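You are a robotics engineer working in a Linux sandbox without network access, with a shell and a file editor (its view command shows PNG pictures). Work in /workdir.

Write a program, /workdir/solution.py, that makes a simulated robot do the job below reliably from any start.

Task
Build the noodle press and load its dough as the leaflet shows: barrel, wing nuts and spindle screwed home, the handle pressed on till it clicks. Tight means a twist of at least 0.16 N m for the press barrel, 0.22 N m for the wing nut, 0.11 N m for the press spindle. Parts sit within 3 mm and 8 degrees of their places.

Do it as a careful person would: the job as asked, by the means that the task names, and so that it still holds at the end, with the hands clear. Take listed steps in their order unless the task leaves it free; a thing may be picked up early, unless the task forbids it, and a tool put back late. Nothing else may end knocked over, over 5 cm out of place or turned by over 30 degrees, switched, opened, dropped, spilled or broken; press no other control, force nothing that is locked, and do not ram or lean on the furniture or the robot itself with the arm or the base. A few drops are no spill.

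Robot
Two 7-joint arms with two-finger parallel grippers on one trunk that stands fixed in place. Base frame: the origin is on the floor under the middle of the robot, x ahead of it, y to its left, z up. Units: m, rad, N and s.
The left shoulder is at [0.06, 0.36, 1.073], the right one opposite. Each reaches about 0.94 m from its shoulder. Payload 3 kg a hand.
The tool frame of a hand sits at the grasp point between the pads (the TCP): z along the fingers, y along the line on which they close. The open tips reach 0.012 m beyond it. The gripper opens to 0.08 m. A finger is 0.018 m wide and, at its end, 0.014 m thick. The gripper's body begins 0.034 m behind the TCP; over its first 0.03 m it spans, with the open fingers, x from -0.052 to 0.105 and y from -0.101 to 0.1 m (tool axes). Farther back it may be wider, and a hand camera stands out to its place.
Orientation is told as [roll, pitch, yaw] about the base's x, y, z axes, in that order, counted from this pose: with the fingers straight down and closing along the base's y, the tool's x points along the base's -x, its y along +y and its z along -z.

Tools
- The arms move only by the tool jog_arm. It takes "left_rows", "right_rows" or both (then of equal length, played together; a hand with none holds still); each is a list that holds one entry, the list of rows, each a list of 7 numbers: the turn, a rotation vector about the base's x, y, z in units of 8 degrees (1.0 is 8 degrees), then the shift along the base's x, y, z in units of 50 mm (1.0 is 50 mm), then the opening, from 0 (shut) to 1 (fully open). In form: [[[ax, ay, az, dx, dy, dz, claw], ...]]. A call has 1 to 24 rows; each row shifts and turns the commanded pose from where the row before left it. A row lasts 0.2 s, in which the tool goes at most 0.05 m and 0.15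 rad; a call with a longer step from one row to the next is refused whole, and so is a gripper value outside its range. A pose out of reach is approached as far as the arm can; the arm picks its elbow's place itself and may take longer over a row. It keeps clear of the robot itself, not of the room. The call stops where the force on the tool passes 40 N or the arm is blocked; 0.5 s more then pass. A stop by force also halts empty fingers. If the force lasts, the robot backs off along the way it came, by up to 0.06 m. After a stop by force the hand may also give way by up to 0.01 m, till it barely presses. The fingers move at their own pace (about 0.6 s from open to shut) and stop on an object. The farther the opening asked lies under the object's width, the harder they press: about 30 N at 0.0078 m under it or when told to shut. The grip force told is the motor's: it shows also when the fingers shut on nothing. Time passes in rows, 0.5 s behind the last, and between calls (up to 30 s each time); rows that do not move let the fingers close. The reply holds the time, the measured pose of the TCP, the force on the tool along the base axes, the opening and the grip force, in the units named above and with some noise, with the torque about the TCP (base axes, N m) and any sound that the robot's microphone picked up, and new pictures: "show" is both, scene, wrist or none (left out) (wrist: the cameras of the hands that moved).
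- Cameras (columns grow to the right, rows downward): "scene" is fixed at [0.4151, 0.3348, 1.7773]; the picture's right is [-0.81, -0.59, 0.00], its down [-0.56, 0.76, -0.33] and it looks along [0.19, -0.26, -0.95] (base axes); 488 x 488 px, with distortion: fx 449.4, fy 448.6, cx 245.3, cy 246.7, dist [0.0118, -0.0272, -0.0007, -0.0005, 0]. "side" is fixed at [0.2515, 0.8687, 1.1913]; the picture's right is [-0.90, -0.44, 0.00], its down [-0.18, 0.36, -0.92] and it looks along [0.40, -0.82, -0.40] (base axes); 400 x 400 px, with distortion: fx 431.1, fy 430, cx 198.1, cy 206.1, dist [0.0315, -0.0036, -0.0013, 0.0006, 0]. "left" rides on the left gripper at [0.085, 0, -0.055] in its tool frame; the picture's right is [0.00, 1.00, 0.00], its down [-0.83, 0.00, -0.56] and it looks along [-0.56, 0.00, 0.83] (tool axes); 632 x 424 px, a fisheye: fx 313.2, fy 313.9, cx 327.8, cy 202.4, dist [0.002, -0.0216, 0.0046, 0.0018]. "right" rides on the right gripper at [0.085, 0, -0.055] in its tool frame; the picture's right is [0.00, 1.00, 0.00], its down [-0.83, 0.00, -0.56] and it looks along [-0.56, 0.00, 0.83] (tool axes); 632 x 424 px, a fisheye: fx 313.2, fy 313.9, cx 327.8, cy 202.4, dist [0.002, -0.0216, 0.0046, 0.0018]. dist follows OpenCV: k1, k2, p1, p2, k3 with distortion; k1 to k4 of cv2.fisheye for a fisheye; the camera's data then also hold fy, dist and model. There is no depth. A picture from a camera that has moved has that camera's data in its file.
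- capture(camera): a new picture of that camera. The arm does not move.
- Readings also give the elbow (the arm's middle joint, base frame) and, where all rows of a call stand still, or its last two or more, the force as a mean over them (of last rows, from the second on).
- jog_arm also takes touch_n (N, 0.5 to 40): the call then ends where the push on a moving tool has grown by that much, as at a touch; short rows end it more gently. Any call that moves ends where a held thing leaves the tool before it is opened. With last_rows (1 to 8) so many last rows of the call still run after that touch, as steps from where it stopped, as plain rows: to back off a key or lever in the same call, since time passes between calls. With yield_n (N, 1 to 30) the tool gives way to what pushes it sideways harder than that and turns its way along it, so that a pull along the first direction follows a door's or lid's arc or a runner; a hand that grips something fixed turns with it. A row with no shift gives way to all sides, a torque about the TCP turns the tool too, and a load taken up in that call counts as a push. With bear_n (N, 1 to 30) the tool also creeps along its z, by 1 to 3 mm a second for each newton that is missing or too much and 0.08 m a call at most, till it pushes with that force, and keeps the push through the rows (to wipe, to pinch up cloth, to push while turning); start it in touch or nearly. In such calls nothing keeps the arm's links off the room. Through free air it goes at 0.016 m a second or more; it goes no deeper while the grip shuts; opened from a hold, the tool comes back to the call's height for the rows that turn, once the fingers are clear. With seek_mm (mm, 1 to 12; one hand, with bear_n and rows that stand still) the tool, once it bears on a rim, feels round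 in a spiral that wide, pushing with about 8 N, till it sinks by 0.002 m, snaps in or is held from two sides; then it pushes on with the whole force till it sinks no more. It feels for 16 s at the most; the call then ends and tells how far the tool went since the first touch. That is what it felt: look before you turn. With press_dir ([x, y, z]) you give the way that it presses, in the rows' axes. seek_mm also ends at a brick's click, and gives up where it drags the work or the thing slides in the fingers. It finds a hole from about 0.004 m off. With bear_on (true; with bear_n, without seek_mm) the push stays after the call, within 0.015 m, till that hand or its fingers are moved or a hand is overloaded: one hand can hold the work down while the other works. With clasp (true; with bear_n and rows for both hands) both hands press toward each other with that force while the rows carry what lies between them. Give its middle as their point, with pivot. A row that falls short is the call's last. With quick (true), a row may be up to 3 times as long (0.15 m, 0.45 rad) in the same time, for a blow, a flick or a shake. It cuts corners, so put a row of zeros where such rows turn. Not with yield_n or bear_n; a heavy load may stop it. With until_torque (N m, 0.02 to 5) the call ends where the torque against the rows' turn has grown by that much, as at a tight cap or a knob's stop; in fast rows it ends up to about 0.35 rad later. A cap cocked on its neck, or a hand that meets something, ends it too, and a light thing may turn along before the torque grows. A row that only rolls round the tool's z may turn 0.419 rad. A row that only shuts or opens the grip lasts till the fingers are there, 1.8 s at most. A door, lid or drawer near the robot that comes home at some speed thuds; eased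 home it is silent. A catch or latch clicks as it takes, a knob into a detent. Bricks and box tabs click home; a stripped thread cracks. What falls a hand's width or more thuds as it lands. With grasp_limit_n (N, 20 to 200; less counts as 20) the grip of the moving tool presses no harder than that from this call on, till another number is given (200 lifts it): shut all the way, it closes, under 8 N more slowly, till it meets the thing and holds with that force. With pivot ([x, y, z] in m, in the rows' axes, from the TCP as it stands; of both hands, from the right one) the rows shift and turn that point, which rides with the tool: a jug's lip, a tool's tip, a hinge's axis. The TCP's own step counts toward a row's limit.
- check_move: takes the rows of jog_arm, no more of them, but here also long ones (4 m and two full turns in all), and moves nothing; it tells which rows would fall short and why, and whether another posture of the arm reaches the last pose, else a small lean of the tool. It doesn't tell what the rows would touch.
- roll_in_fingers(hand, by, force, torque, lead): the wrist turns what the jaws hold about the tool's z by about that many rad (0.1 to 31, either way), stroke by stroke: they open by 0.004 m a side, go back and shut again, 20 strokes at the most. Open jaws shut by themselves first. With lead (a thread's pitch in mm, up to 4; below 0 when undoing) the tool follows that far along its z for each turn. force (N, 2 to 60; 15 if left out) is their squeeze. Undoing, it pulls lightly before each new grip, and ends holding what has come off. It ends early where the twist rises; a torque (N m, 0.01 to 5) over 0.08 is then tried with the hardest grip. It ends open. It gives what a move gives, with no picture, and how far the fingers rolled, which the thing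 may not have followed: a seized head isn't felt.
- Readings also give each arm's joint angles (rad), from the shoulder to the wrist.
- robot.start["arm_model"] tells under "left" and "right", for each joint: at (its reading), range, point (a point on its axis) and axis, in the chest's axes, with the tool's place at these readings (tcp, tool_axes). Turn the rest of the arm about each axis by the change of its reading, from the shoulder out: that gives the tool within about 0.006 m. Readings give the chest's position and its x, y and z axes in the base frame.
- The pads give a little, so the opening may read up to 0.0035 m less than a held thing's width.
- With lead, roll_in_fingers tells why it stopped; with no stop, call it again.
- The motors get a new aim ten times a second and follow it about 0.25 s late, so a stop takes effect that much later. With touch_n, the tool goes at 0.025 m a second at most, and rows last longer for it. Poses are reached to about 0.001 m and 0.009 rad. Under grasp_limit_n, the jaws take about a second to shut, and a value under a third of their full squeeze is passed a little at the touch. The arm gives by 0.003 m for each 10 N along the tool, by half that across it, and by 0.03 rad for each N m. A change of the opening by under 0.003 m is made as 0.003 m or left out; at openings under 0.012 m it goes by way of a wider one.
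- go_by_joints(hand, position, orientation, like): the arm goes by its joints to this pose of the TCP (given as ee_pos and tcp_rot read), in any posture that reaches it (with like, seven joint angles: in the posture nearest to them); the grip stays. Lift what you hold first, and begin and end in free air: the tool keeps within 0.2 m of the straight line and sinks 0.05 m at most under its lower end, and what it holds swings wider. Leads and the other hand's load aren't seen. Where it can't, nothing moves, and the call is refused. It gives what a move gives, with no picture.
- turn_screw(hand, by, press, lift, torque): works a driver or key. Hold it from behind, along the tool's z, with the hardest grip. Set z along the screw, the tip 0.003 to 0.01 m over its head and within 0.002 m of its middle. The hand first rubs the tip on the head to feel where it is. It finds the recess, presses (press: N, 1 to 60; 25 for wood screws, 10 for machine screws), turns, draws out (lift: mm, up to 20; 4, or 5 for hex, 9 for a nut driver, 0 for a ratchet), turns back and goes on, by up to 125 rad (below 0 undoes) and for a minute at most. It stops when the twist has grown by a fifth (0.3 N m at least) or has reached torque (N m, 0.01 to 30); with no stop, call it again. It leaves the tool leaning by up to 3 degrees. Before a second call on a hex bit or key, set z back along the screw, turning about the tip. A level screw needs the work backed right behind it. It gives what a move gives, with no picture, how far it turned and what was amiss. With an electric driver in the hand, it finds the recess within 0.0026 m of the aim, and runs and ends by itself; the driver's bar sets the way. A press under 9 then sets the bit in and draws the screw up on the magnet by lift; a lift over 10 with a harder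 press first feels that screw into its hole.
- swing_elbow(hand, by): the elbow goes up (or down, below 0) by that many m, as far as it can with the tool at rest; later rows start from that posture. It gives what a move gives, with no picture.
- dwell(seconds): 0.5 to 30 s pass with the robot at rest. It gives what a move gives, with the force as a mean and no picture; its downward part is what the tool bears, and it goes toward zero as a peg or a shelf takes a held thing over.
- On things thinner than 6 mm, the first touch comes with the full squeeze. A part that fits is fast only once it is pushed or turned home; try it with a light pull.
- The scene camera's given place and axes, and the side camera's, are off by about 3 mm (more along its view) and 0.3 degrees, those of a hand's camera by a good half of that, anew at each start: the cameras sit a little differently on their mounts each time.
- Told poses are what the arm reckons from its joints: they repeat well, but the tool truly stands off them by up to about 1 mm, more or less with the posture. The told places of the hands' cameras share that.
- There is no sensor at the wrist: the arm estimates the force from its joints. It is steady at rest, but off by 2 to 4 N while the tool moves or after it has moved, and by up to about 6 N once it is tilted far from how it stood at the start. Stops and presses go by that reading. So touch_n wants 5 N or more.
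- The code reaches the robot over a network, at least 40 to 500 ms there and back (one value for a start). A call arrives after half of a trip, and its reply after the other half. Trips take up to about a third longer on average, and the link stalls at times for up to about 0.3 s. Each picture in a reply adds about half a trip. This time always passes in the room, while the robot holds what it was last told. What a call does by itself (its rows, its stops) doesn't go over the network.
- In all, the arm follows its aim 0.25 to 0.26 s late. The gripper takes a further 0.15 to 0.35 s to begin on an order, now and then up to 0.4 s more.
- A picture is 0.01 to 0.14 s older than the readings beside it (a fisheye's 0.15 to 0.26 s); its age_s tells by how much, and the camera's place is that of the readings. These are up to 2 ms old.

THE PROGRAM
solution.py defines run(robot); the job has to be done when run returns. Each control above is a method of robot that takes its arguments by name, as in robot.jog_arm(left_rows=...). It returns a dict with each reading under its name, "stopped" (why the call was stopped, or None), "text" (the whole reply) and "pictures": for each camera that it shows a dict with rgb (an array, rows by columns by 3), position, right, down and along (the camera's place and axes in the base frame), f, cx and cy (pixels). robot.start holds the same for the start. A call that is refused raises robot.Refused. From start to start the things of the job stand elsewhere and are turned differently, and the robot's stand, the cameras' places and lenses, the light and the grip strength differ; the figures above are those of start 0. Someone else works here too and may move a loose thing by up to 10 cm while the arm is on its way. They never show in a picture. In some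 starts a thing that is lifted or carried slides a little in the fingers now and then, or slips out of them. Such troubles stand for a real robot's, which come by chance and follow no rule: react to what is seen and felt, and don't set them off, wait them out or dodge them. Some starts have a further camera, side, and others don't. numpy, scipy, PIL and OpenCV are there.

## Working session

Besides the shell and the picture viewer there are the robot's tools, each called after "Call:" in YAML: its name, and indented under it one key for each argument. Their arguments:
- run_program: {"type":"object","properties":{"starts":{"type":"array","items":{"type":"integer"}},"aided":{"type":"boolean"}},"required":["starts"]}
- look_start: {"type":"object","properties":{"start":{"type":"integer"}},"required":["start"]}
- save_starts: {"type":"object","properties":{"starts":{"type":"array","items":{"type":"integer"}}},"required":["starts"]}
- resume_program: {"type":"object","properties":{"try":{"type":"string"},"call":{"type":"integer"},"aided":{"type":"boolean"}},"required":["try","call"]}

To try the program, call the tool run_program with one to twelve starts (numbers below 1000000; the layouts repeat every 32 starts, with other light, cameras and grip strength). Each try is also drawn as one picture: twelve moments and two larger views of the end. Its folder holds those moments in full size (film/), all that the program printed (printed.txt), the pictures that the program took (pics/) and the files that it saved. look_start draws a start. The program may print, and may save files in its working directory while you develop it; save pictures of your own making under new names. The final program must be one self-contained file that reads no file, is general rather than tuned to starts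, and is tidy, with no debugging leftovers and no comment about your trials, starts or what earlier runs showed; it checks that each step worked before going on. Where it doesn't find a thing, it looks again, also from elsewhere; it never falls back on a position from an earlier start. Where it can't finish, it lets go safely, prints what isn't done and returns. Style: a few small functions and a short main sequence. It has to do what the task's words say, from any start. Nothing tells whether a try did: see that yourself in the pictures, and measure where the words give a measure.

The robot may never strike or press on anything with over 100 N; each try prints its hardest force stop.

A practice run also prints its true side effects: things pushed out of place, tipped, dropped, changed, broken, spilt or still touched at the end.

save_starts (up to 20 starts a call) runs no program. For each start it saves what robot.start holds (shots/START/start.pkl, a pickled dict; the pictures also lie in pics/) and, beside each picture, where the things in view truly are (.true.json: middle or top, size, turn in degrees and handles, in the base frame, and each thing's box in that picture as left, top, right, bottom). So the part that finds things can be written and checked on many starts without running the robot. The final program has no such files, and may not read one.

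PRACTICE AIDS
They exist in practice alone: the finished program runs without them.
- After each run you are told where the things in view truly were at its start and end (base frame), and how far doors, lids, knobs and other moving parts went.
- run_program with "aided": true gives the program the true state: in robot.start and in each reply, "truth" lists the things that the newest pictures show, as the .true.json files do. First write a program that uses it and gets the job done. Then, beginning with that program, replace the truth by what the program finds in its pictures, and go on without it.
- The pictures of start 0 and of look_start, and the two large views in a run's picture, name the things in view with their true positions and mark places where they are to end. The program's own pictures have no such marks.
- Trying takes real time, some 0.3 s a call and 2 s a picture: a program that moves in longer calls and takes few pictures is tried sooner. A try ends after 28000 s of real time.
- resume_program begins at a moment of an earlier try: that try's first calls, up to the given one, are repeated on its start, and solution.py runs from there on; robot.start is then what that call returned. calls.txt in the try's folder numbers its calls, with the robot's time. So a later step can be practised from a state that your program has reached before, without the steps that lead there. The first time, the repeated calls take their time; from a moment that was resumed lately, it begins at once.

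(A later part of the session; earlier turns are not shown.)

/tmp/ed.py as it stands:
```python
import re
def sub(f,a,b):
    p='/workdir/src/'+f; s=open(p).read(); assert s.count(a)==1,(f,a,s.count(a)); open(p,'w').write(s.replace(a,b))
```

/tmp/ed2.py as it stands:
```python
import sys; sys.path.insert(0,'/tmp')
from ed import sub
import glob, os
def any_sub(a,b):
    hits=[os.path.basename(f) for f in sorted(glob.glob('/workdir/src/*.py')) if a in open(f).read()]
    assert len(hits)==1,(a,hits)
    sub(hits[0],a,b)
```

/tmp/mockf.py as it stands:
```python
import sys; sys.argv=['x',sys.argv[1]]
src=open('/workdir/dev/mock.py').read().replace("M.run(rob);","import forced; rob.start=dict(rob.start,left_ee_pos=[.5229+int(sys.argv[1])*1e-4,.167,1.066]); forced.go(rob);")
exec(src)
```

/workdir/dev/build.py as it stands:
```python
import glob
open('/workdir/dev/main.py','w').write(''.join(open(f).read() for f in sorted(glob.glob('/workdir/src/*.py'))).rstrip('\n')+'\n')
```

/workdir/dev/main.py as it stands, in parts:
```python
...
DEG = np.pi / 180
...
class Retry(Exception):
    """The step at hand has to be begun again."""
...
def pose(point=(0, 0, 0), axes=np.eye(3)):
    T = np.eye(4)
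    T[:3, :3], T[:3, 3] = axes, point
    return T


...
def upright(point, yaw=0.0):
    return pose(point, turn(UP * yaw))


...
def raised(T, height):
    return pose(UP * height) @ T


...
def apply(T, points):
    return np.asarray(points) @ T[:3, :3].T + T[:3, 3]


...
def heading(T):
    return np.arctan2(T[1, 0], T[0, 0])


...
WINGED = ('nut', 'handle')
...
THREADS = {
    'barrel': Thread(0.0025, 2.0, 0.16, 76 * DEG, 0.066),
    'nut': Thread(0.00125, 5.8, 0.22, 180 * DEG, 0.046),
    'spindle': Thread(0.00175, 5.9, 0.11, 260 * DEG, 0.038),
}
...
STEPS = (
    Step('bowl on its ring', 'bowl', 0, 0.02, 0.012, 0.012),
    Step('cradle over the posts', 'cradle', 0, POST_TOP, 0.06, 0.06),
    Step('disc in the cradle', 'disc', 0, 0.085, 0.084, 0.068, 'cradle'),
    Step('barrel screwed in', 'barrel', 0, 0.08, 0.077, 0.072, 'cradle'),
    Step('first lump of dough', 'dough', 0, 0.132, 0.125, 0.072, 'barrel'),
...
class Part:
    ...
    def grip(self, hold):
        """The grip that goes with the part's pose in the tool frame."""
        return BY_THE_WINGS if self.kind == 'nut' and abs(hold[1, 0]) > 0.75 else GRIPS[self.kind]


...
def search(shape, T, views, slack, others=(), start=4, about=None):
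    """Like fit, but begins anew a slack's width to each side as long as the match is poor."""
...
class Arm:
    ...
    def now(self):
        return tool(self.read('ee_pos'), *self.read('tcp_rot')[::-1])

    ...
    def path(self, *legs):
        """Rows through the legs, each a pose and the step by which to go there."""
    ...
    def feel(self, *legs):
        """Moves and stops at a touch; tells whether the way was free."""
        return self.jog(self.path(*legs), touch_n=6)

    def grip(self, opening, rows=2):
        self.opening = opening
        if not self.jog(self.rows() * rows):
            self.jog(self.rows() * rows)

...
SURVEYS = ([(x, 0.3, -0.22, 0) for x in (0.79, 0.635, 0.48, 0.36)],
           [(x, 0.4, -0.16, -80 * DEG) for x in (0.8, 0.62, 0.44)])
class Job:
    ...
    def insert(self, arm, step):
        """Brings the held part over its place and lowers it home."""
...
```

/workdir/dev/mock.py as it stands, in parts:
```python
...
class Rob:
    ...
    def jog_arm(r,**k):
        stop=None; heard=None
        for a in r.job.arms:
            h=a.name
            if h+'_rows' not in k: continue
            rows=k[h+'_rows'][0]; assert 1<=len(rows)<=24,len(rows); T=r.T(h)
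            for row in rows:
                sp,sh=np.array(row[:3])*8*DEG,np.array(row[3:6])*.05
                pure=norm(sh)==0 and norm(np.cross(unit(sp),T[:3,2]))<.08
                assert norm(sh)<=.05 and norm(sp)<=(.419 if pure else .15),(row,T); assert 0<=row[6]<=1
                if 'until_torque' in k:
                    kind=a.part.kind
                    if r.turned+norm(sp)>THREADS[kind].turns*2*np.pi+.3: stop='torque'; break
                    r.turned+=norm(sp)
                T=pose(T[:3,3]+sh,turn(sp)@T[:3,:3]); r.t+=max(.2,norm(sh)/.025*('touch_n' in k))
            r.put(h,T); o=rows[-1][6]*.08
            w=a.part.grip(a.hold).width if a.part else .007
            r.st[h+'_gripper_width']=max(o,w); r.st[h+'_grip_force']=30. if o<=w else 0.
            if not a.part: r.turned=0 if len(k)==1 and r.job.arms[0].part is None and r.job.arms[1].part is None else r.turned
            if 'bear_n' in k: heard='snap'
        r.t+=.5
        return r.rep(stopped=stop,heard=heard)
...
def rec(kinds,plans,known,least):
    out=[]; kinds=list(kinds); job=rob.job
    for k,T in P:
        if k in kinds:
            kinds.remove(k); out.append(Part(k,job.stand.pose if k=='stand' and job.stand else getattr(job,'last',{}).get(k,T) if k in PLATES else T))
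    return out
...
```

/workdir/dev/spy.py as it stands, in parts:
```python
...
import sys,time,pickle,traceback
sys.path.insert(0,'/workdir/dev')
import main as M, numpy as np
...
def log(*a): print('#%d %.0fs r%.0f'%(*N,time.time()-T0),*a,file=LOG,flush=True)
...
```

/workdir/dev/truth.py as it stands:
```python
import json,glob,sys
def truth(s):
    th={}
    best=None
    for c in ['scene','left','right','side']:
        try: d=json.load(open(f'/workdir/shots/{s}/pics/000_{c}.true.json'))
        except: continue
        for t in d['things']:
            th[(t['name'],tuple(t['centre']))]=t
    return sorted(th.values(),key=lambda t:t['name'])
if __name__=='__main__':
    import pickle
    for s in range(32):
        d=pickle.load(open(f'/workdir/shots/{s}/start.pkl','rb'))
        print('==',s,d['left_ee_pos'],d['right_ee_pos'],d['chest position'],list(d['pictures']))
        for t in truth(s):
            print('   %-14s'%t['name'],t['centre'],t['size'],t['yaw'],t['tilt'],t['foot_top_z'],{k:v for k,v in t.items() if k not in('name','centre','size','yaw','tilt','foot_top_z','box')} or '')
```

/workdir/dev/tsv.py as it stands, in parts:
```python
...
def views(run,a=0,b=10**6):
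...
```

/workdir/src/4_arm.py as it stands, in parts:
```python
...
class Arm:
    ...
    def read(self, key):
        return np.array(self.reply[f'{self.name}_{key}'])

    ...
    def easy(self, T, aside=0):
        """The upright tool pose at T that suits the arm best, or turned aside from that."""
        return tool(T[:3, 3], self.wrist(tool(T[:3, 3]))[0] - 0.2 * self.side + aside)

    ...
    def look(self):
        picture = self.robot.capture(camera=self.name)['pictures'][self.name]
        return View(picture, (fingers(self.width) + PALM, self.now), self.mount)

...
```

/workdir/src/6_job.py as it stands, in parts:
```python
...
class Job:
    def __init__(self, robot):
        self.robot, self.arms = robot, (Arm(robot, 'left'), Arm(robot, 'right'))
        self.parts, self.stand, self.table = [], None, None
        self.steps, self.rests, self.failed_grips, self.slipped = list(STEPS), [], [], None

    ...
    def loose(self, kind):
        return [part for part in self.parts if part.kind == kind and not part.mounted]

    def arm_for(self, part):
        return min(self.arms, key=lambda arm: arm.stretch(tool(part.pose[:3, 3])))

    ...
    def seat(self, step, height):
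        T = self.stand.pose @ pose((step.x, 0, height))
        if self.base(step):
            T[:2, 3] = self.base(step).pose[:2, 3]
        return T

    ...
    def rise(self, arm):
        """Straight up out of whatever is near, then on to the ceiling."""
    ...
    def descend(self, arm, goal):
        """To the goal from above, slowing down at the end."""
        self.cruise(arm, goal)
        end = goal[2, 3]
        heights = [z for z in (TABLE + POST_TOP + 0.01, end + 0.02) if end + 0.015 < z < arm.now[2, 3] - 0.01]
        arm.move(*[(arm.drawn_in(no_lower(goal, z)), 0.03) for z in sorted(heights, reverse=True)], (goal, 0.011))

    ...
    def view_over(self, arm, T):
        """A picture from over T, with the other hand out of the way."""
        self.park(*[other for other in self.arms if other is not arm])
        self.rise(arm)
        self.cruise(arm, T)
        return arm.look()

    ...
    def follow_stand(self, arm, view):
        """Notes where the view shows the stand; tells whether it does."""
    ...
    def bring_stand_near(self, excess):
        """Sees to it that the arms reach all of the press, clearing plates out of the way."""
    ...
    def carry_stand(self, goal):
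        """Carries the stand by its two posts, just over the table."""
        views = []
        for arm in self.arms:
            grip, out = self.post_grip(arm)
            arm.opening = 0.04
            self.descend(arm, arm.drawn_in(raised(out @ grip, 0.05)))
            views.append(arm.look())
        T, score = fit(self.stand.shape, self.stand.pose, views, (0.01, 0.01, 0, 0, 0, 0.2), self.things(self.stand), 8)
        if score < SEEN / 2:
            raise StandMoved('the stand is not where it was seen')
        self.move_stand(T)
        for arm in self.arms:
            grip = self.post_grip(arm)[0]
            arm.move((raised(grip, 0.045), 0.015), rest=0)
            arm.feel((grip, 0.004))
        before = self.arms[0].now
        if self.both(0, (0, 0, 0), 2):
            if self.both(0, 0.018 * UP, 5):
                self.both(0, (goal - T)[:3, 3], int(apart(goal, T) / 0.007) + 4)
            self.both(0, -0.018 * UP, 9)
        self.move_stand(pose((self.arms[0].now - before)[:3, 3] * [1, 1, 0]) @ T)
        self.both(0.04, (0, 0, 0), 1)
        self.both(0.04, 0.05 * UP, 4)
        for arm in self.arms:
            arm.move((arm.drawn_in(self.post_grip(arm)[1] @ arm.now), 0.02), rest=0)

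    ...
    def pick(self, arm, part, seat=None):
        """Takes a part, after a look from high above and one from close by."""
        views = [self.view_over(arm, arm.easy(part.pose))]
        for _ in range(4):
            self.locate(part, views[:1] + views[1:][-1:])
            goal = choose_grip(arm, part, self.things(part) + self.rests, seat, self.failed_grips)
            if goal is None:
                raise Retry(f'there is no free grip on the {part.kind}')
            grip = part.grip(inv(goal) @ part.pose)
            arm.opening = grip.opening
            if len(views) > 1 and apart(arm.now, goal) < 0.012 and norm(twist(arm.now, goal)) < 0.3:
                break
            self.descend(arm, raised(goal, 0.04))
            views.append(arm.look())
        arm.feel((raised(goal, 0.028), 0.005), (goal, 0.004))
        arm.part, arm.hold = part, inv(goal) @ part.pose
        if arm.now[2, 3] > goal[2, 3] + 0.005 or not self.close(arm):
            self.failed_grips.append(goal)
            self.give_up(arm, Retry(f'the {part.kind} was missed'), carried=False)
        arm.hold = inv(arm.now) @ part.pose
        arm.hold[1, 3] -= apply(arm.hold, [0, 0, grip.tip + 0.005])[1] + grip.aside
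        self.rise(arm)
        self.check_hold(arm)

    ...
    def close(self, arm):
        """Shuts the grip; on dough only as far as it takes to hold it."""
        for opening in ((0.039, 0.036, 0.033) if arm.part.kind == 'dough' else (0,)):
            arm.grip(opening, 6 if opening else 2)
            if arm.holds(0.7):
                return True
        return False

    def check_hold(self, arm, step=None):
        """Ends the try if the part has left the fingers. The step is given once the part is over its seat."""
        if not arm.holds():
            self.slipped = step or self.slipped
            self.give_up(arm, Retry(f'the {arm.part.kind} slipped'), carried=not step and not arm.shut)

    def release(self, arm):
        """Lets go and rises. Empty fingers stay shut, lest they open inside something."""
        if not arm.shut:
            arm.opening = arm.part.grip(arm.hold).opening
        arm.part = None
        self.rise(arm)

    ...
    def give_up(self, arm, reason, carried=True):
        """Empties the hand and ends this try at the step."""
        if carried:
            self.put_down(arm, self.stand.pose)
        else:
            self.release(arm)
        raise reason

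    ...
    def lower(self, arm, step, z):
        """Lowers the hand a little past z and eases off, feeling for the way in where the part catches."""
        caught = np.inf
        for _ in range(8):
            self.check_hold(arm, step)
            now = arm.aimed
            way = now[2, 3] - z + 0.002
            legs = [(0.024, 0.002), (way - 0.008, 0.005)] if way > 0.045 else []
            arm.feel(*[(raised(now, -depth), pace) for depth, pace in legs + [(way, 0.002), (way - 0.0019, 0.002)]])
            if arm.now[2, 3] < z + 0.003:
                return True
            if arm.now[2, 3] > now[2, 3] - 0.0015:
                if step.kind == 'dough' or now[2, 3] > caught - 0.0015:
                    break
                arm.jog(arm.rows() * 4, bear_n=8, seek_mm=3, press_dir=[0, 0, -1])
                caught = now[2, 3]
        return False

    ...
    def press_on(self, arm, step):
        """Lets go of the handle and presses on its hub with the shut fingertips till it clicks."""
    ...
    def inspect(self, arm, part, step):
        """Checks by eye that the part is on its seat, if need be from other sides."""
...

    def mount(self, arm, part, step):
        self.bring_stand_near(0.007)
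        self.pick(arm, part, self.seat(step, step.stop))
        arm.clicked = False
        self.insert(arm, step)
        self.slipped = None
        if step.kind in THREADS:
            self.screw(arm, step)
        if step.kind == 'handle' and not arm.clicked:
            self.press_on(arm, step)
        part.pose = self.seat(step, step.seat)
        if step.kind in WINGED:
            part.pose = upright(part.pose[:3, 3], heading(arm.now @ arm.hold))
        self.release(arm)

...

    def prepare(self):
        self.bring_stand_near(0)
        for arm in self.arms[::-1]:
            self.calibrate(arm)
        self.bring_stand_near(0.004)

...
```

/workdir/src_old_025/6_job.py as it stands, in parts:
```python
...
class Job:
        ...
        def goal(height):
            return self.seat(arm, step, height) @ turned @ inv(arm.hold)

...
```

```bash
cd /workdir; cat > dev/slips.py <<'E'
"""Forces slips over the seat, in shortened sequences."""
import sys,os,re; sys.path.insert(0,'/workdir/dev')
import spy, main as M, numpy as np
from main import *
PLANS={246:dict(steps=[0,1,2,3],slips={0:'high',1:'mid',2:'high',3:'high'},screw=('barrel',)),
       249:dict(steps=[1,2,3,4,5,6,7],slips={4:'high',5:'high',6:'high',7:'mid'},screw=()),
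       241:dict(steps=[1,7,8,9,10,12,13],slips={10:'low',12:'low',13:'low'},screw=('spindle',)),
       252:dict(steps=[1,7,8,9,10,11],slips={1:'low',8:'high',9:'mid'},screw=(),nut=[(30,20),(0,30)])}
def go(robot,start=None):
    P=PLANS[start or int(re.search(r'start(\d+)',os.getcwd()).group(1))]; slips={STEPS[i]:w for i,w in P['slips'].items()}
    M.SURVEYS=M.SURVEYS[:1]
    do,measure,lower,screw,insp,allg=M.Job.do,M.Job.measure,M.Job.lower,M.Job.screw,M.Job.inspect,M.grips; state=dict(n=None,m=0)
    def drop(arm):
        spy.log('FORCED SLIP',arm.part.kind); was=arm.opening
        arm.grip(arm.part.grip(arm.hold).opening,2); arm.grip(was,2)
    def d2(self,step):
        if STEPS.index(step) not in P['steps']: return
        if step.kind=='nut' and 'nut' in P and step not in state: state[step]=1; state['n']=P['nut'][STEPS.index(step)-10]
        else: state['n']=None
        state['m']=0; do(self,step)
    def m2(self,arm,step):
        state['m']+=1
        if state['m']==2 and slips.get(step)=='high': del slips[step]; drop(arm)
        measure(self,arm,step)
    def l2(self,arm,step,z):
        w=slips.pop(step,None)
        if w=='mid': arm.feel((raised(arm.aimed,-.014),.002),(raised(arm.aimed,-(arm.aimed[2,3]-z)*.55),.004))
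        if w: drop(arm)
        return lower(self,arm,step,z)
    def s2(self,arm,step):
        if step.kind in P['screw']: screw(self,arm,step)
    def i2(self,arm,part,step):
        if step.kind in THREADS and step.kind not in P['screw']: step=step._replace(seat=step.stop)
        insp(self,arm,part,step)
    def some(part):
        out=list(allg(part))
        if part.kind!='nut' or state['n'] is None: return out
        skew,lean=state['n']; keep=[]
        for c,T in out:
            H=inv(T)@part.pose
            if abs(np.arcsin(min(1,abs(H[1,0])))/DEG-skew)<2 and abs(np.arccos(min(1,-H[2,2]))/DEG-lean)<2: keep.append((c,T))
        return keep+[(c+20,T) for c,T in out]
    M.Job.do,M.Job.measure,M.Job.lower,M.Job.screw,M.Job.inspect,M.grips=d2,m2,l2,s2,i2,some
    spy.go(robot,retries=8,seconds=900)
E
cat > solution.py <<'E'
import sys; sys.path.insert(0,'/workdir/dev')
import slips
def run(robot): slips.go(robot)
E
cat /tmp/mockf.py | tail -5; sed -e 's/^M.run(rob);/import slips,spy; os.chdir("\/tmp"); slips.go(rob,int(sys.argv[1])+224);/' dev/mock.py > /tmp/mocks.py; cd /tmp; for l in 22 25 17 28; do python3 /tmp/mocks.py $l 2>&1 | tail -3; done; cd /workdir; ls log.txt 2>/dev/null
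```

```text
import sys; sys.argv=['x',sys.argv[1]]
src=open('/workdir/dev/mock.py').read().replace("M.run(rob);","import forced; rob.start=dict(rob.start,left_ee_pos=[.5229+int(sys.argv[1])*1e-4,.167,1.066]); forced.go(rob);")
exec(src)
The press is built and loaded.
22 126 calls 240 s [-0.  0.]
The press is built and loaded.
25 171 calls 337 s [-0.08 -0.05]
The press is built and loaded.
17 199 calls 434 s [-0.11 -0.02]
Looking again: the nut needs another grip.
The press is built and loaded.
28 202 calls 399 s [0. 0.]
```

```bash
cd /workdir; python3 - <<'E'
s=open('/tmp/mocks.py').read()
s=s.replace("w=a.part.grip(a.hold).width if a.part else .007","w=0 if getattr(r,'lost',None) else a.part.grip(a.hold).width if a.part else .007")
s=s.replace("    for k,T in P:\n        if k in kinds:","    if getattr(rob,'lost',None) in kinds: kinds.remove(rob.lost)\n    for k,T in P:\n        if k in kinds:")
s=s.replace("import slips,spy;","""import slips,spy
lg=spy.log
def lg2(*a):
    if a[0]=='FORCED SLIP': rob.lost=a[1]
    lg(*a)
spy.log=lg2; rc=M.Job.recover
def rc2(self,step): rob.lost=None; print('recover',step.kind); rc(self,step)
M.Job.recover=rc2
pass;""")
open('/tmp/mocks.py','w').write(s)
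E
cd /tmp; for l in 22 25 17 28; do G=1 python3 /tmp/mocks.py $l 2>&1 | tail -12 | tr '\n' ' '; echo; done
```

```text
Looking again: the bowl slipped. recover bowl Looking again: the cradle slipped. recover cradle Looking again: the disc slipped. recover disc Looking again: the barrel slipped. recover barrel The press is built and loaded. 22 216 calls 393 s [-0.  0.] 
Looking again: the dough slipped. recover dough Looking again: the dough slipped. recover dough Looking again: the piston slipped. recover piston Looking again: the spacer slipped. recover spacer The press is built and loaded. 25 247 calls 466 s [-0.08 -0.05] 
Looking again: the nut slipped. recover nut Looking again: the spindle slipped. recover spindle Looking again: the handle slipped. recover handle The press is built and loaded. 17 303 calls 608 s [-0.11 -0.02] 
Looking again: the cradle slipped. recover cradle Looking again: the spacer slipped. recover spacer Looking again: the bridge slipped. recover bridge nut b7 f29 lean20 rel20; REL nut b31 lean5; Looking again: the nut needs another grip. nut b20 f29 lean30 rel30; REL nut b44 lean30; Looking again: the nut needs another grip. The press is built and loaded. 28 251 calls 470 s [0. 0.] 
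```

Call:
run_program:
  starts: [246,249,241,252]

```text
start 246: the program ran to its end; ended at 502 s after 218 calls; force stops 0; side effects: none; picture: runs/039_start246/film.png
truly, at the start (base frame, m): press stand middle [0.667, 0.061, 0.832], turned -81.0 degrees; noodle bowl middle [0.62, 0.413, 0.762], turned -89.0 degrees; barrel cradle middle [0.485, 0.138, 0.749], turned 5.0 degrees; noodle disc middle [0.521, 0.248, 0.755], turned -89.0 degrees; press piston middle [0.504, -0.287, 0.758], turned -90.0 degrees; press bridge middle [0.774, 0.454, 0.758], turned 158.0 degrees; dough lump middle [0.506, -0.119, 0.756], turned -90.0 degrees; spacer tube middle [0.701, -0.113, 0.789], turned -90.0 degrees; dough lump middle [0.505, -0.194, 0.756], turned -90.0 degrees; spacer tube middle [0.7, -0.168, 0.789], turned -90.0 degrees; press barrel middle [0.617, 0.278, 0.774], turned -89.0 degrees; wing nut middle [0.596, -0.117, 0.754], turned -90.0 degrees; wing nut middle [0.594, -0.282, 0.754], turned -90.0 degrees; press spindle middle [0.62, -0.208, 0.782], turned -90.0 degrees; press handle middle [0.7, -0.258, 0.753], turned -90.0 degrees; red tray middle [0.6, -0.202, 0.755], turned -90.0 degrees
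truly, at the end (base frame, m): press stand middle [0.667, 0.061, 0.832], turned -81.0 degrees; noodle bowl middle [0.667, 0.062, 0.77], turned -133.0 degrees; barrel cradle middle [0.667, 0.062, 0.809], turned -81.0 degrees; noodle disc middle [0.668, 0.063, 0.81], turned -113.0 degrees; press piston middle [0.504, -0.287, 0.758], turned -90.0 degrees; press bridge middle [0.774, 0.454, 0.758], turned 158.0 degrees; dough lump middle [0.506, -0.119, 0.756], turned -90.0 degrees; spacer tube middle [0.701, -0.113, 0.789], turned -90.0 degrees; dough lump middle [0.505, -0.194, 0.756], turned -90.0 degrees; spacer tube middle [0.7, -0.168, 0.789], turned -90.0 degrees; press barrel middle [0.667, 0.062, 0.842], turned -148.0 degrees; wing nut middle [0.596, -0.117, 0.754], turned -90.0 degrees; wing nut middle [0.594, -0.282, 0.754], turned -90.0 degrees; press spindle middle [0.62, -0.208, 0.782], turned -90.0 degrees; press handle middle [0.7, -0.258, 0.753], turned -90.0 degrees; blue tray middle [0.603, 0.338, 0.746], turned -89.0 degrees
Looking again: the bowl slipped.
Looking again: the cradle slipped.
Looking again: the disc slipped.
Looking again: the barrel slipped.
The press is built and loaded.

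start 249: the program ran to its end; ended at 664 s after 276 calls; force stops 0; side effects: none; picture: runs/039_start249/film.png
truly, at the start (base frame, m): press stand middle [0.774, 0.078, 0.832], turned -81.0 degrees; noodle bowl middle [0.712, 0.405, 0.762], turned -87.0 degrees; barrel cradle middle [0.579, 0.37, 0.762], turned 131.0 degrees; noodle disc middle [0.618, 0.237, 0.755], turned -87.0 degrees; press piston middle [0.6, -0.285, 0.758], turned -90.0 degrees; press bridge middle [0.846, 0.444, 0.761], turned 160.0 degrees; dough lump middle [0.6, -0.117, 0.756], turned -90.0 degrees; spacer tube middle [0.795, -0.11, 0.789], turned -90.0 degrees; dough lump middle [0.6, -0.192, 0.756], turned -90.0 degrees; spacer tube middle [0.795, -0.165, 0.789], turned -90.0 degrees; press barrel middle [0.714, 0.27, 0.774], turned -87.0 degrees; wing nut middle [0.69, -0.115, 0.754], turned -90.0 degrees; wing nut middle [0.69, -0.28, 0.754], turned -90.0 degrees; press spindle middle [0.715, -0.205, 0.782], turned -90.0 degrees; press handle middle [0.795, -0.255, 0.753], turned -90.0 degrees; blue tray middle [0.699, 0.329, 0.746], turned -87.0 degrees
truly, at the end (base frame, m): press stand middle [0.676, 0.048, 0.832], turned -81.0 degrees; noodle bowl middle [0.712, 0.405, 0.762], turned -87.0 degrees; barrel cradle middle [0.676, 0.049, 0.809], turned 99.0 degrees; noodle disc middle [0.676, 0.049, 0.81], turned -108.0 degrees; press piston middle [0.675, 0.049, 0.874], turned -41.0 degrees; press bridge middle [0.846, 0.444, 0.761], turned 160.0 degrees; dough lump middle [0.675, 0.05, 0.848], turned -66.0 degrees; spacer tube middle [0.685, -0.011, 0.853], turned -61.0 degrees; dough lump middle [0.676, 0.05, 0.824], turned -61.0 degrees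; spacer tube middle [0.795, -0.165, 0.789], turned -90.0 degrees; press barrel middle [0.676, 0.049, 0.847], turned -110.0 degrees; wing nut middle [0.69, -0.115, 0.754], turned -90.0 degrees; wing nut middle [0.69, -0.28, 0.754], turned -90.0 degrees; press spindle middle [0.715, -0.205, 0.782], turned -90.0 degrees; press handle middle [0.795, -0.255, 0.753], turned -90.0 degrees; red tray middle [0.695, -0.2, 0.755], turned -90.0 degrees
Looking again: the dough slipped.
Looking again: the dough slipped.
Looking again: the piston is not where it was seen.
Looking again: the piston slipped.
Looking again: the spacer slipped.
The press is built and loaded.

start 241: the program ran to its end; ended at 459 s after 237 calls; force stops 0; side effects: none; picture: runs/039_start241/film.png
truly, at the start (base frame, m): press stand middle [0.784, 0.067, 0.832], turned -89.0 degrees; noodle bowl middle [0.722, 0.415, 0.762], turned -88.0 degrees; barrel cradle middle [0.62, 0.376, 0.762], turned -88.0 degrees; noodle disc middle [0.625, 0.248, 0.755], turned -88.0 degrees; press piston middle [0.592, -0.286, 0.758], turned -90.0 degrees; press bridge middle [0.612, 0.178, 0.749], turned -174.0 degrees; dough lump middle [0.594, -0.118, 0.756], turned -90.0 degrees; spacer tube middle [0.789, -0.112, 0.789], turned -90.0 degrees; dough lump middle [0.593, -0.193, 0.756], turned -90.0 degrees; spacer tube middle [0.788, -0.167, 0.789], turned -90.0 degrees; press barrel middle [0.721, 0.279, 0.774], turned -88.0 degrees; wing nut middle [0.684, -0.116, 0.754], turned -90.0 degrees; wing nut middle [0.682, -0.281, 0.754], turned -90.0 degrees; press spindle middle [0.708, -0.207, 0.782], turned -90.0 degrees; press handle middle [0.787, -0.257, 0.753], turned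 -90.0 degrees; blue tray middle [0.706, 0.339, 0.746], turned -88.0 degrees
truly, at the end (base frame, m): press stand middle [0.672, 0.016, 0.837], turned -88.0 degrees; noodle bowl middle [0.722, 0.415, 0.762], turned -88.0 degrees; barrel cradle middle [0.672, 0.014, 0.815], turned -88.0 degrees; noodle disc middle [0.625, 0.248, 0.755], turned -88.0 degrees; press piston middle [0.592, -0.286, 0.758], turned -90.0 degrees; press bridge middle [0.672, 0.02, 0.912], turned 92.0 degrees; dough lump middle [0.594, -0.118, 0.756], turned -90.0 degrees; spacer tube middle [0.67, 0.076, 0.854], turned -62.0 degrees; dough lump middle [0.593, -0.193, 0.756], turned -90.0 degrees; spacer tube middle [0.674, -0.043, 0.862], turned -78.0 degrees; press barrel middle [0.721, 0.279, 0.774], turned -88.0 degrees; wing nut middle [0.673, -0.038, 0.935], turned -32.0 degrees; wing nut middle [0.682, -0.281, 0.754], turned -90.0 degrees; press spindle middle [0.708, -0.207, 0.782], turned -90.0 degrees; press handle middle [0.787, -0.257, 0.753], turned -90.0 degrees; red tray middle [0.688, -0.201, 0.755], turned -90.0 degrees
Looking again: the nut slipped.
Looking again: the nut slipped.
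Looking again: the nut is not where it was seen.
Looking again: the nut is not where it was seen.
Stopped: the nut is not where it was seen. Not done: bowl on its ring, disc in the cradle, barrel screwed in, first lump of dough, second lump of dough, piston on the dough, first wing nut screwed on, second wing nut screwed on, spindle screwed in, handle pressed on.

start 252: the program ran to its end; ended at 599 s after 250 calls; force stops 0; side effects: none; picture: runs/039_start252/film.png
truly, at the start (base frame, m): press stand middle [0.669, 0.037, 0.832], turned -92.0 degrees; noodle bowl middle [0.637, 0.404, 0.762], turned -87.0 degrees; barrel cradle middle [0.494, 0.104, 0.749], turned 161.0 degrees; noodle disc middle [0.543, 0.236, 0.755], turned -87.0 degrees; press piston middle [0.5, -0.285, 0.758], turned -90.0 degrees; press bridge middle [0.502, 0.344, 0.762], turned -55.0 degrees; dough lump middle [0.5, -0.117, 0.756], turned -90.0 degrees; spacer tube middle [0.695, -0.11, 0.789], turned -90.0 degrees; dough lump middle [0.5, -0.192, 0.756], turned -90.0 degrees; spacer tube middle [0.695, -0.165, 0.789], turned -90.0 degrees; press barrel middle [0.638, 0.269, 0.774], turned -87.0 degrees; wing nut middle [0.59, -0.115, 0.754], turned -90.0 degrees; wing nut middle [0.59, -0.28, 0.754], turned -90.0 degrees; press spindle middle [0.615, -0.205, 0.782], turned -90.0 degrees; press handle middle [0.695, -0.255, 0.753], turned -90.0 degrees; red tray middle [0.595, -0.2, 0.755], turned -90.0 degrees
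truly, at the end (base frame, m): press stand middle [0.669, 0.037, 0.832], turned -92.0 degrees; noodle bowl middle [0.637, 0.404, 0.762], turned -87.0 degrees; barrel cradle middle [0.67, 0.037, 0.809], turned 88.0 degrees; noodle disc middle [0.543, 0.236, 0.755], turned -87.0 degrees; press piston middle [0.5, -0.285, 0.758], turned -90.0 degrees; press bridge middle [0.669, 0.036, 0.907], turned -92.0 degrees; dough lump middle [0.5, -0.117, 0.756], turned -90.0 degrees; spacer tube middle [0.668, -0.023, 0.853], turned -103.0 degrees; dough lump middle [0.5, -0.192, 0.756], turned -90.0 degrees; spacer tube middle [0.672, 0.096, 0.853], turned -82.0 degrees; press barrel middle [0.638, 0.269, 0.774], turned -87.0 degrees; wing nut middle [0.667, -0.023, 0.926], turned -14.0 degrees; wing nut middle [0.671, 0.097, 0.926], turned 156.0 degrees; press spindle middle [0.615, -0.205, 0.782], turned -90.0 degrees; press handle middle [0.695, -0.255, 0.753], turned -90.0 degrees; red tray middle [0.595, -0.2, 0.755], turned -90.0 degrees
Looking again: the cradle slipped.
Looking again: the spacer slipped.
Looking again: the bridge slipped.
Looking again: the nut needs another grip.
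Looking again: the nut needs another grip.
The press is built and loaded.
```

```bash
cd /workdir; sed -n '/do first wing/,$p' runs/039_start241/log.txt | cut -c1-210 | grep -v "  File\|^    "; echo; sed -n '/do piston/,/do first spacer/p' runs/039_start249/log.txt | cut -c1-250 | head -30
```

```text
#124 263s r1009 do first wing nut screwed on
#127 268s r1028     locate nut [684.1,-116.6,744.0][0.0,0.0,89.5] 0.84
#130 274s r1046     locate nut [683.9,-116.1,744.0][0.0,0.0,89.0] 0.64
#132 279s r1064     close True w 0.0155 g 30.1 open 0.000 z 760.8
#135 285s r1092     measure_hold nut 0.55 d [-0.2,0.6,-0.5][0.0,0.0,-1.5]
#135 285s r1092     measure_hold nut 0.55 d [0.3,-0.0,-0.1][0.0,-1.2,-0.4]
#135 285s r1092     follow_stand stand 0.77 d [-1.0,0.9,0.0][0.0,0.0,0.2]
#137 287s r1102     measure_hold nut 0.58 d [0.0,-0.1,0.2][-0.0,0.0,-0.2]
#137 287s r1102     measure_hold nut 0.61 d [-0.0,0.0,-0.1][0.0,1.2,0.3]
#137 287s r1102     follow_stand stand 0.71 d [-0.6,-0.5,0.0][0.0,0.0,-0.2]
#138 288s r1108 FORCED SLIP nut
#141 293s r1123 !! lower the nut slipped
#160 318s r1198     survey stan[666,50,740] doug[593,-193,744] nut[682,-282,744] hand[787,-258,744] spin[708,-207,744] doug[594,-117,744] barr[721,280,744] pist[592,-286,744] bowl[722,415,744] disc[627,247,743]
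#160 318s r1198 do first wing nut screwed on
#162 328s r1219     follow_stand stand 0.74 d [0.2,0.4,0.0][0.0,0.0,0.0]
#164 329s r1225     locate nut [667.8,-9.5,915.0][0.0,0.0,154.4] 0.71
#167 334s r1242     locate nut [667.7,-9.8,915.0][0.0,0.0,153.9] 0.48
#169 341s r1259     close True w 0.0161 g 30.1 open 0.000 z 931.6
#170 343s r1273     rise right [668.4, -9.5, 999.2] F [0.3, 0.5, -0.3] Tz 0.05 w 0.0 g 21.4 stopped in row 6 (right hand): the held thing left the tool 
#171 344s r1276 !! do the nut slipped
#189 367s r1348     survey stan[666,50,740] doug[593,-193,744] nut[682,-282,744] spin[708,-207,744] barr[721,280,744] doug[593,-117,744] pist[592,-286,744] hand[788,-257,744] bowl[721,415,744] disc[627,247,743]
#189 367s r1348 do first wing nut screwed on
#191 378s r1376     follow_stand stand 0.38 d [10.4,-5.0,0.0][0.0,0.0,0.5]
#191 378s r1377     follow_stand stand 0.61 d [0.4,0.2,0.0][0.0,0.0,1.6]
#191 378s r1378     follow_stand stand 0.24 d [0.3,0.8,0.0][0.0,0.0,2.4]
#191 378s r1379     follow_stand stand 0.43 d [-4.5,-0.4,0.0][0.0,0.0,1.6]
#194 384s r1395 !! locate the nut is not where it was seen
#211 406s r1472     survey stan[672,10,740] doug[593,-193,744] nut[682,-282,744] hand[787,-258,744] doug[594,-117,744] disc[624,249,753] spin[708,-207,744] barr[721,280,744] pist[592,-286,744] bowl[721,415,744]
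#211 406s r1472 do first wing nut screwed on
#213 418s r1504     follow_stand stand 0.69 d [1.0,-0.5,0.0][0.0,0.0,0.2]
#215 420s r1510 !! locate the nut is not where it was seen
#232 441s r1588     survey stan[672,11,740] doug[593,-193,744] nut[682,-282,744] barr[721,280,744] hand[788,-258,744] spin[708,-207,744] doug[594,-117,744] pist[592,-286,744] bowl[722,415,744] disc[628,247,743]
#232 441s r1588 do first wing nut screwed on
#234 453s r1613     follow_stand stand 0.68 d [-0.1,0.1,0.0][0.0,0.0,-0.1]
#236 455s r1620 !! locate the nut is not where it was seen
#237 459s r1632 END

#179 426s r1502 do piston on the dough
#182 432s r1518     locate piston [599.6,-285.0,744.0][0.0,0.0,0.0] 0.74
#184 436s r1532 !! locate the piston is not where it was seen
#203 469s r1635     survey stan[676,49,740] spac[795,-110,744] hand[795,-255,744] spin[715,-205,744] nut[690,-115,744] pist[622,-202,744] brid[848,447,747] spac[795,-165,744] nut[690,-280,744] bowl[712,405,744]
#203 469s r1635 do piston on the dough
#205 490s r1693     locate piston [622.6,-202.1,744.0][0.0,0.0,0.0] 0.74
#207 494s r1706     locate piston [622.1,-202.6,744.0][0.0,0.0,0.0] 0.54
#209 500s r1728     close True w 0.0171 g 31.2 open 0.000 z 770.9
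#212 507s r1764     measure_hold piston 0.71 d [-1.0,0.1,1.1][0.0,0.0,-0.0]
#212 507s r1764     measure_hold piston 0.71 d [0.2,-0.0,-0.1][0.0,-0.6,-0.0]
#212 507s r1764     follow_stand stand 0.74 d [-1.0,0.7,0.0][0.0,0.0,-0.3]
#212 507s r1764     measure barrel 0.74 d [0.1,-0.0,0.0][0.0,0.0,-0.0]
#213 510s r1779 FORCED SLIP piston
#216 516s r1798 !! do the piston slipped
#234 544s r1914     survey stan[675,48,740] hand[794,-255,744] spac[795,-110,744] nut[690,-115,744] nut[690,-280,744] spin[715,-205,744] spac[795,-165,744] brid[844,445,751] bowl[713,406,744]
#234 544s r1914 do piston on the dough
#236 569s r1979     follow_stand stand 0.63 d [0.9,-0.9,0.0][0.0,0.0,0.3]
#237 569s r1981     follow_stand stand 0.68 d [0.4,0.3,0.0][0.0,0.0,-0.0]
#237 569s r1982     inspect piston 0.54 d [-1.1,0.5,-0.0][0.0,0.0,0.0]
#237 569s r1982 do first spacer
```

View /workdir/runs/039_start241/film.png

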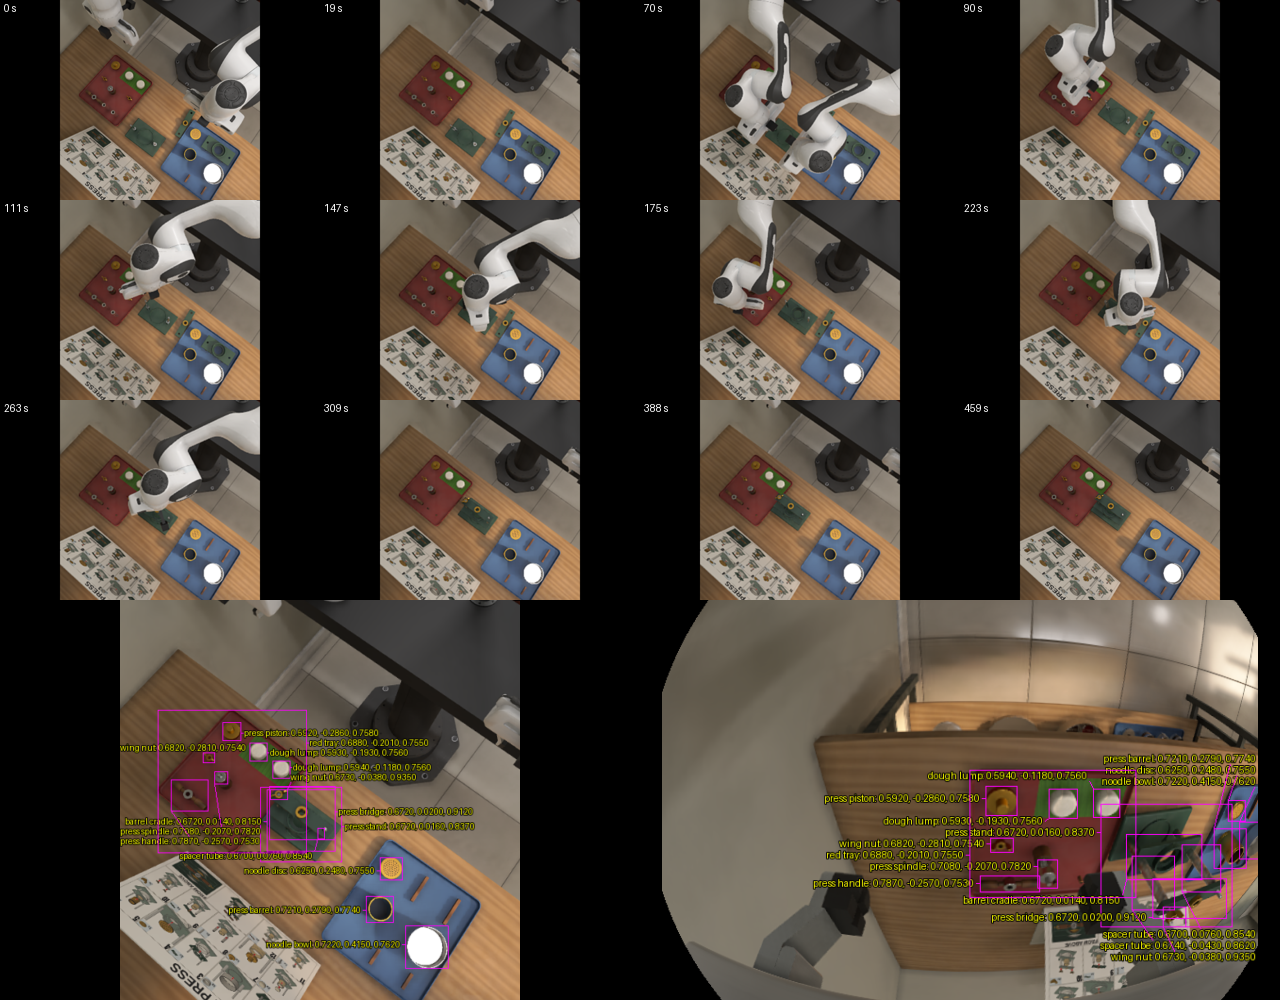

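```bash
cd /workdir; python3 - <<'E'
import glob,re,collections
D=collections.defaultdict(list)
for f in sorted(glob.glob('runs/03[3-9]*/log.txt')):
    step=None
    for l in open(f):
        m=re.search(r' do (.*)$',l)
        if m and '!!' not in l: step=m.group(1).replace('first ','').replace('second ','')[:12]
        m=re.search(r'lower (True|False) \[([-\d.]+),([-\d.]+),([-\d.]+)\]',l)
        if m: D[step].append(('' if m.group(1)=='True' else 'F')+m.group(4))
for k,v in D.items(): print(k,' '.join(sorted(v)))
E
sed -n '/do barrel/,$p' runs/039_start246/log.txt | cut -c1-170 | grep -v "survey"
```

```text
bowl on its  10.6 11.0 11.1 11.2 11.3 11.3 11.4 11.4 11.5 11.6 11.6 11.6 11.7 11.8 11.9 12.0 12.1 12.1 12.1 12.2 12.5
cradle over  60.1 60.2 60.2 60.6 60.6 60.8 60.8 60.9 60.9 61.0 61.0 61.0 61.1 61.2 61.4 61.5 61.5 61.5 61.6 61.7 62.1 F174.1 F63.8
disc in the  80.9 81.2 81.4 81.6 81.6 81.9 81.9 82.0 82.0 82.1 82.3 82.6 83.1 83.9 83.9 84.3 84.4 84.6
barrel screw 77.0 77.1 77.3 77.3 77.4 77.4 77.4 77.5 77.5 77.5 77.6 77.8 77.8 77.9 77.9 77.9 78.1 78.3 78.3
spacer 66.9 67.0 67.0 67.1 67.2 67.4 67.5 67.5 67.5 67.6 67.6 67.6 67.7 67.7 67.7 67.7 67.8 67.8 67.8 67.9 67.9 67.9 68.0 68.0 68.0 68.0 68.1 68.1 68.1 68.2 68.2 68.2 68.2 68.4 68.4 68.4 68.6
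bridge over  157.4 157.5 157.8 158.0 158.1 158.1 158.1 158.1 158.2 158.3 158.4 158.4 158.5 158.5 158.6 158.6 158.6 158.9
lump of doug 122.8 123.0 123.1 123.1 123.1 123.3 123.3 123.3 123.3 123.4 123.4 123.5 123.6 123.7 123.7 123.9 123.9 124.2 124.2 124.2 124.3 124.3 124.4 124.6 124.6 124.8
piston on th 118.3 118.7 118.9 119.1 119.1 119.5 120.0 120.1 120.6 120.6 120.6 121.3 121.5
wing nut scr 174.9 175.1 175.4 175.4 175.5 175.6 175.6 175.6 175.7 175.7 175.7 175.8 175.8 175.9 175.9 176.0 176.0 176.0 176.0 176.1 176.3 176.3 176.4 176.7 176.8 176.9 176.9 177.4 F179.0
spindle scre 158.7 158.8 159.5 159.5 159.7 159.8 160.1 160.1 160.3 160.4 160.5 160.6
handle press 212.6 212.9 213.2 213.2 213.7 214.1 214.1 214.3 214.8 214.8 215.4
#150 348s r1266 do barrel screwed in
#152 350s r1272     locate barrel [616.6,278.3,744.0][0.0,0.0,0.0] 0.70
#154 353s r1281     locate barrel [617.3,278.1,744.0][0.0,0.0,0.0] 0.53
#156 359s r1298     close True w 0.0559 g 41.5 open 0.000 z 801.0
#159 365s r1322     measure_hold barrel 0.51 d [-0.2,-0.1,-0.4][-0.0,0.0,-0.0]
#159 365s r1322     measure_hold barrel 0.52 d [0.2,0.0,-0.2][-0.0,-0.2,-0.0]
#159 365s r1322     follow_stand stand 0.70 d [-0.2,0.3,0.0][0.0,0.0,-0.1]
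#159 365s r1322     measure cradle 0.63 d [-0.2,-0.1,0.0][0.0,0.0,0.0]
#160 369s r1338 FORCED SLIP barrel
#163 374s r1355 !! do the barrel slipped
#180 394s r1436 do barrel screwed in
#182 418s r1498     follow_stand stand 0.67 d [0.3,-0.1,0.0][0.0,0.0,0.2]
#183 418s r1500     locate barrel [667.0,61.9,817.0][0.0,0.0,98.8] 0.71
#185 422s r1509     locate barrel [667.2,61.5,817.0][0.0,0.0,98.8] 0.60
#187 426s r1525     close True w 0.0562 g 41.9 open 0.000 z 874.0
#189 429s r1539     measure_hold barrel 0.50 d [0.3,-0.0,-0.9][-0.0,0.0,-0.0]
#189 429s r1540     measure_hold barrel 0.52 d [0.2,0.0,0.1][-0.0,-0.4,-0.0]
#189 429s r1540     follow_stand stand 0.70 d [0.4,-0.1,0.0][0.0,0.0,-0.0]
#189 429s r1540     measure cradle 0.60 d [-0.1,-0.3,0.0][0.0,0.0,0.0]
#191 432s r1555     measure_hold barrel 0.49 d [-0.0,-0.2,0.1][0.0,0.0,0.0]
#191 432s r1556     measure_hold barrel 0.49 d [-0.0,-0.0,-0.0][0.0,-0.0,0.0]
#191 432s r1556     follow_stand stand 0.58 d [-1.2,0.0,0.0][0.0,0.0,0.1]
#191 432s r1556     measure cradle 0.51 d [0.5,-0.0,0.0][0.0,0.0,-0.0]
#193 436s r1569     lower True [0.1,-0.3,77.9][0.2,-0.1,2.7] F [-1.9, -0.8, 3.0]
#213 491s r1877     screw left [668.3, 63.5, 869.4] F [-2.3, -0.2, 1.0] Tz -0.26 w 0.0566 g 42.0 stopped in row 20 (left hand): the torque grew by the amount asked 
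#215 496s r1905     screw left [668.6, 62.9, 869.1] F [-1.4, -0.3, 1.3] Tz -0.13 w 0.0547 g 41.6 stopped in row 3 (left hand): the torque grew by the amount asked 
#215 496s r1905     screw z 869.1 Tz -0.13
#217 499s r1920     follow_stand stand 0.66 d [0.7,-0.2,0.0][0.0,0.0,-0.1]
#217 499s r1920     inspect barrel 0.62 d [-0.3,0.2,-0.8][0.0,0.0,-0.0]
#218 502s r1928 END
```

```bash
cd /workdir; cat > /tmp/e2.py <<'E'
import sys; sys.path.insert(0,'/tmp')
from ed2 import any_sub
any_sub("if arm.now[2, 3] < z + 0.003:","if arm.now[2, 3] < z + 0.004:")
any_sub("""            grip = part.grip(inv(goal) @ part.pose)
            arm.opening = grip.opening
""","""            arm.opening = part.grip(inv(goal) @ part.pose).opening
""")
any_sub("""            views.append(arm.look())
        arm.feel((raised(goal, 0.028), 0.005), (goal, 0.004))
        arm.part, arm.hold = part, inv(goal) @ part.pose
        if arm.now[2, 3] > goal[2, 3] + 0.005 or not self.close(arm):
            self.failed_grips.append(goal)
            self.give_up(arm, Retry(f'the {part.kind} was missed'), carried=False)
        arm.hold = inv(arm.now) @ part.pose
        arm.hold[1, 3] -= apply(arm.hold, [0, 0, grip.tip + 0.005])[1] + grip.aside
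        self.rise(arm)
        self.check_hold(arm)
""","""            views.append(arm.look())
        self.grasp(arm, part, goal)
        self.rise(arm)
        self.check_hold(arm)

    def grasp(self, arm, part, goal):
        \"\"\"Feels its way down to the tool pose and closes on the part, which centres it.\"\"\"
        arm.feel((raised(goal, 0.028), 0.005), (goal, 0.004))
        arm.part, arm.hold, arm.clicked = part, inv(goal) @ part.pose, False
        if arm.now[2, 3] > goal[2, 3] + 0.005 or not self.close(arm):
            self.failed_grips.append(goal)
            self.give_up(arm, Retry(f'the {part.kind} was missed'), carried=False)
        grip, arm.hold = part.grip(arm.hold), inv(arm.now) @ part.pose
        arm.hold[1, 3] -= apply(arm.hold, [0, 0, grip.tip + 0.005])[1] + grip.aside
""")
any_sub("""            self.slipped = step or self.slipped
""","""            self.slip = step and (step, arm, arm.now @ arm.hold)
""")
any_sub("self.failed_grips, self.slipped =","self.failed_grips, self.slip =")
s=open('/workdir/src/6_job.py').read()
a=s.index("    def mount(self"); b=s.index("    def prepare(self")
s=s[:a]+'''    def fasten(self, arm, step):
        """Screws or presses the inserted part home, if it is one of those, and lets go."""
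        if step.kind in THREADS:
            self.screw(arm, step)
        if step.kind == 'handle' and not arm.clicked:
            self.press_on(arm, step)
        arm.part.pose = self.seat(step, step.seat)
        if step.kind in WINGED:
            arm.part.pose = upright(arm.part.pose[:3, 3], heading(arm.now @ arm.hold))
        self.release(arm)

    def mount(self, part, step):
        arm = self.arm_for(part)
        self.bring_stand_near(0.007)
        self.pick(arm, part, self.seat(step, step.stop))
        self.insert(arm, step)
        self.fasten(arm, step)
        self.inspect(arm, part, step)

    def recover(self, step, arm, held):
        """Goes on with a part that slipped over its seat and lies nowhere else. Most slide home by
        themselves. The others are gripped as before, and only the bowl is lifted: a thread may have caught."""
        self.follow_stand(arm, self.view_over(arm, arm.easy(held)))
        part = Part(step.kind, pose(self.seat(step, step.stop)[:3, 3], held[:3, :3]))
        self.parts.append(part)
        if step.kind in ('bowl', *THREADS, 'handle'):
            goal, arm.opening = part.pose @ inv(arm.hold), part.grip(arm.hold).opening
            self.descend(arm, raised(goal, 0.04))
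            self.grasp(arm, part, goal)
            if step.kind == 'bowl':
                self.insert(arm, step)
            self.fasten(arm, step)
        self.inspect(arm, part, step)

    def do(self, step):
        parts = self.loose(step.kind)
        if len(parts) == sum(other.kind == step.kind for other in self.steps):
            self.mount(parts[0], step)
        elif self.slip and self.slip[0] is step:
            self.recover(*self.slip)
        else:
            raise Retry(f'a {step.kind} is not to be seen')
        self.steps.remove(step)

'''+s[b:]
open('/workdir/src/6_job.py','w').write(s)
E
python3 /tmp/e2.py && python3 dev/build.py && sed -i 's/def rc2(self,step): rob.lost=None; print(.recover.,step.kind); rc(self,step)/def rc2(self,step,*a): rob.lost=None; print("recover",step.kind); rc(self,step,*a)/' /tmp/mocks.py; cd /tmp; for l in 22 17; do G=1 python3 /tmp/mocks.py $l 2>&1 | tail -12 | tr '\n' ' '; echo; done
```

```text
Looking again: the bowl slipped. recover bowl Looking again: the cradle slipped. recover cradle Looking again: the disc slipped. recover disc Looking again: the barrel slipped. recover barrel The press is built and loaded. 22 205 calls 375 s [-0.  0.] 
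Looking again: the nut slipped. recover nut Looking again: the spindle slipped. recover spindle Looking again: the handle slipped. recover handle The press is built and loaded. 17 274 calls 565 s [-0.11 -0.02] 
```

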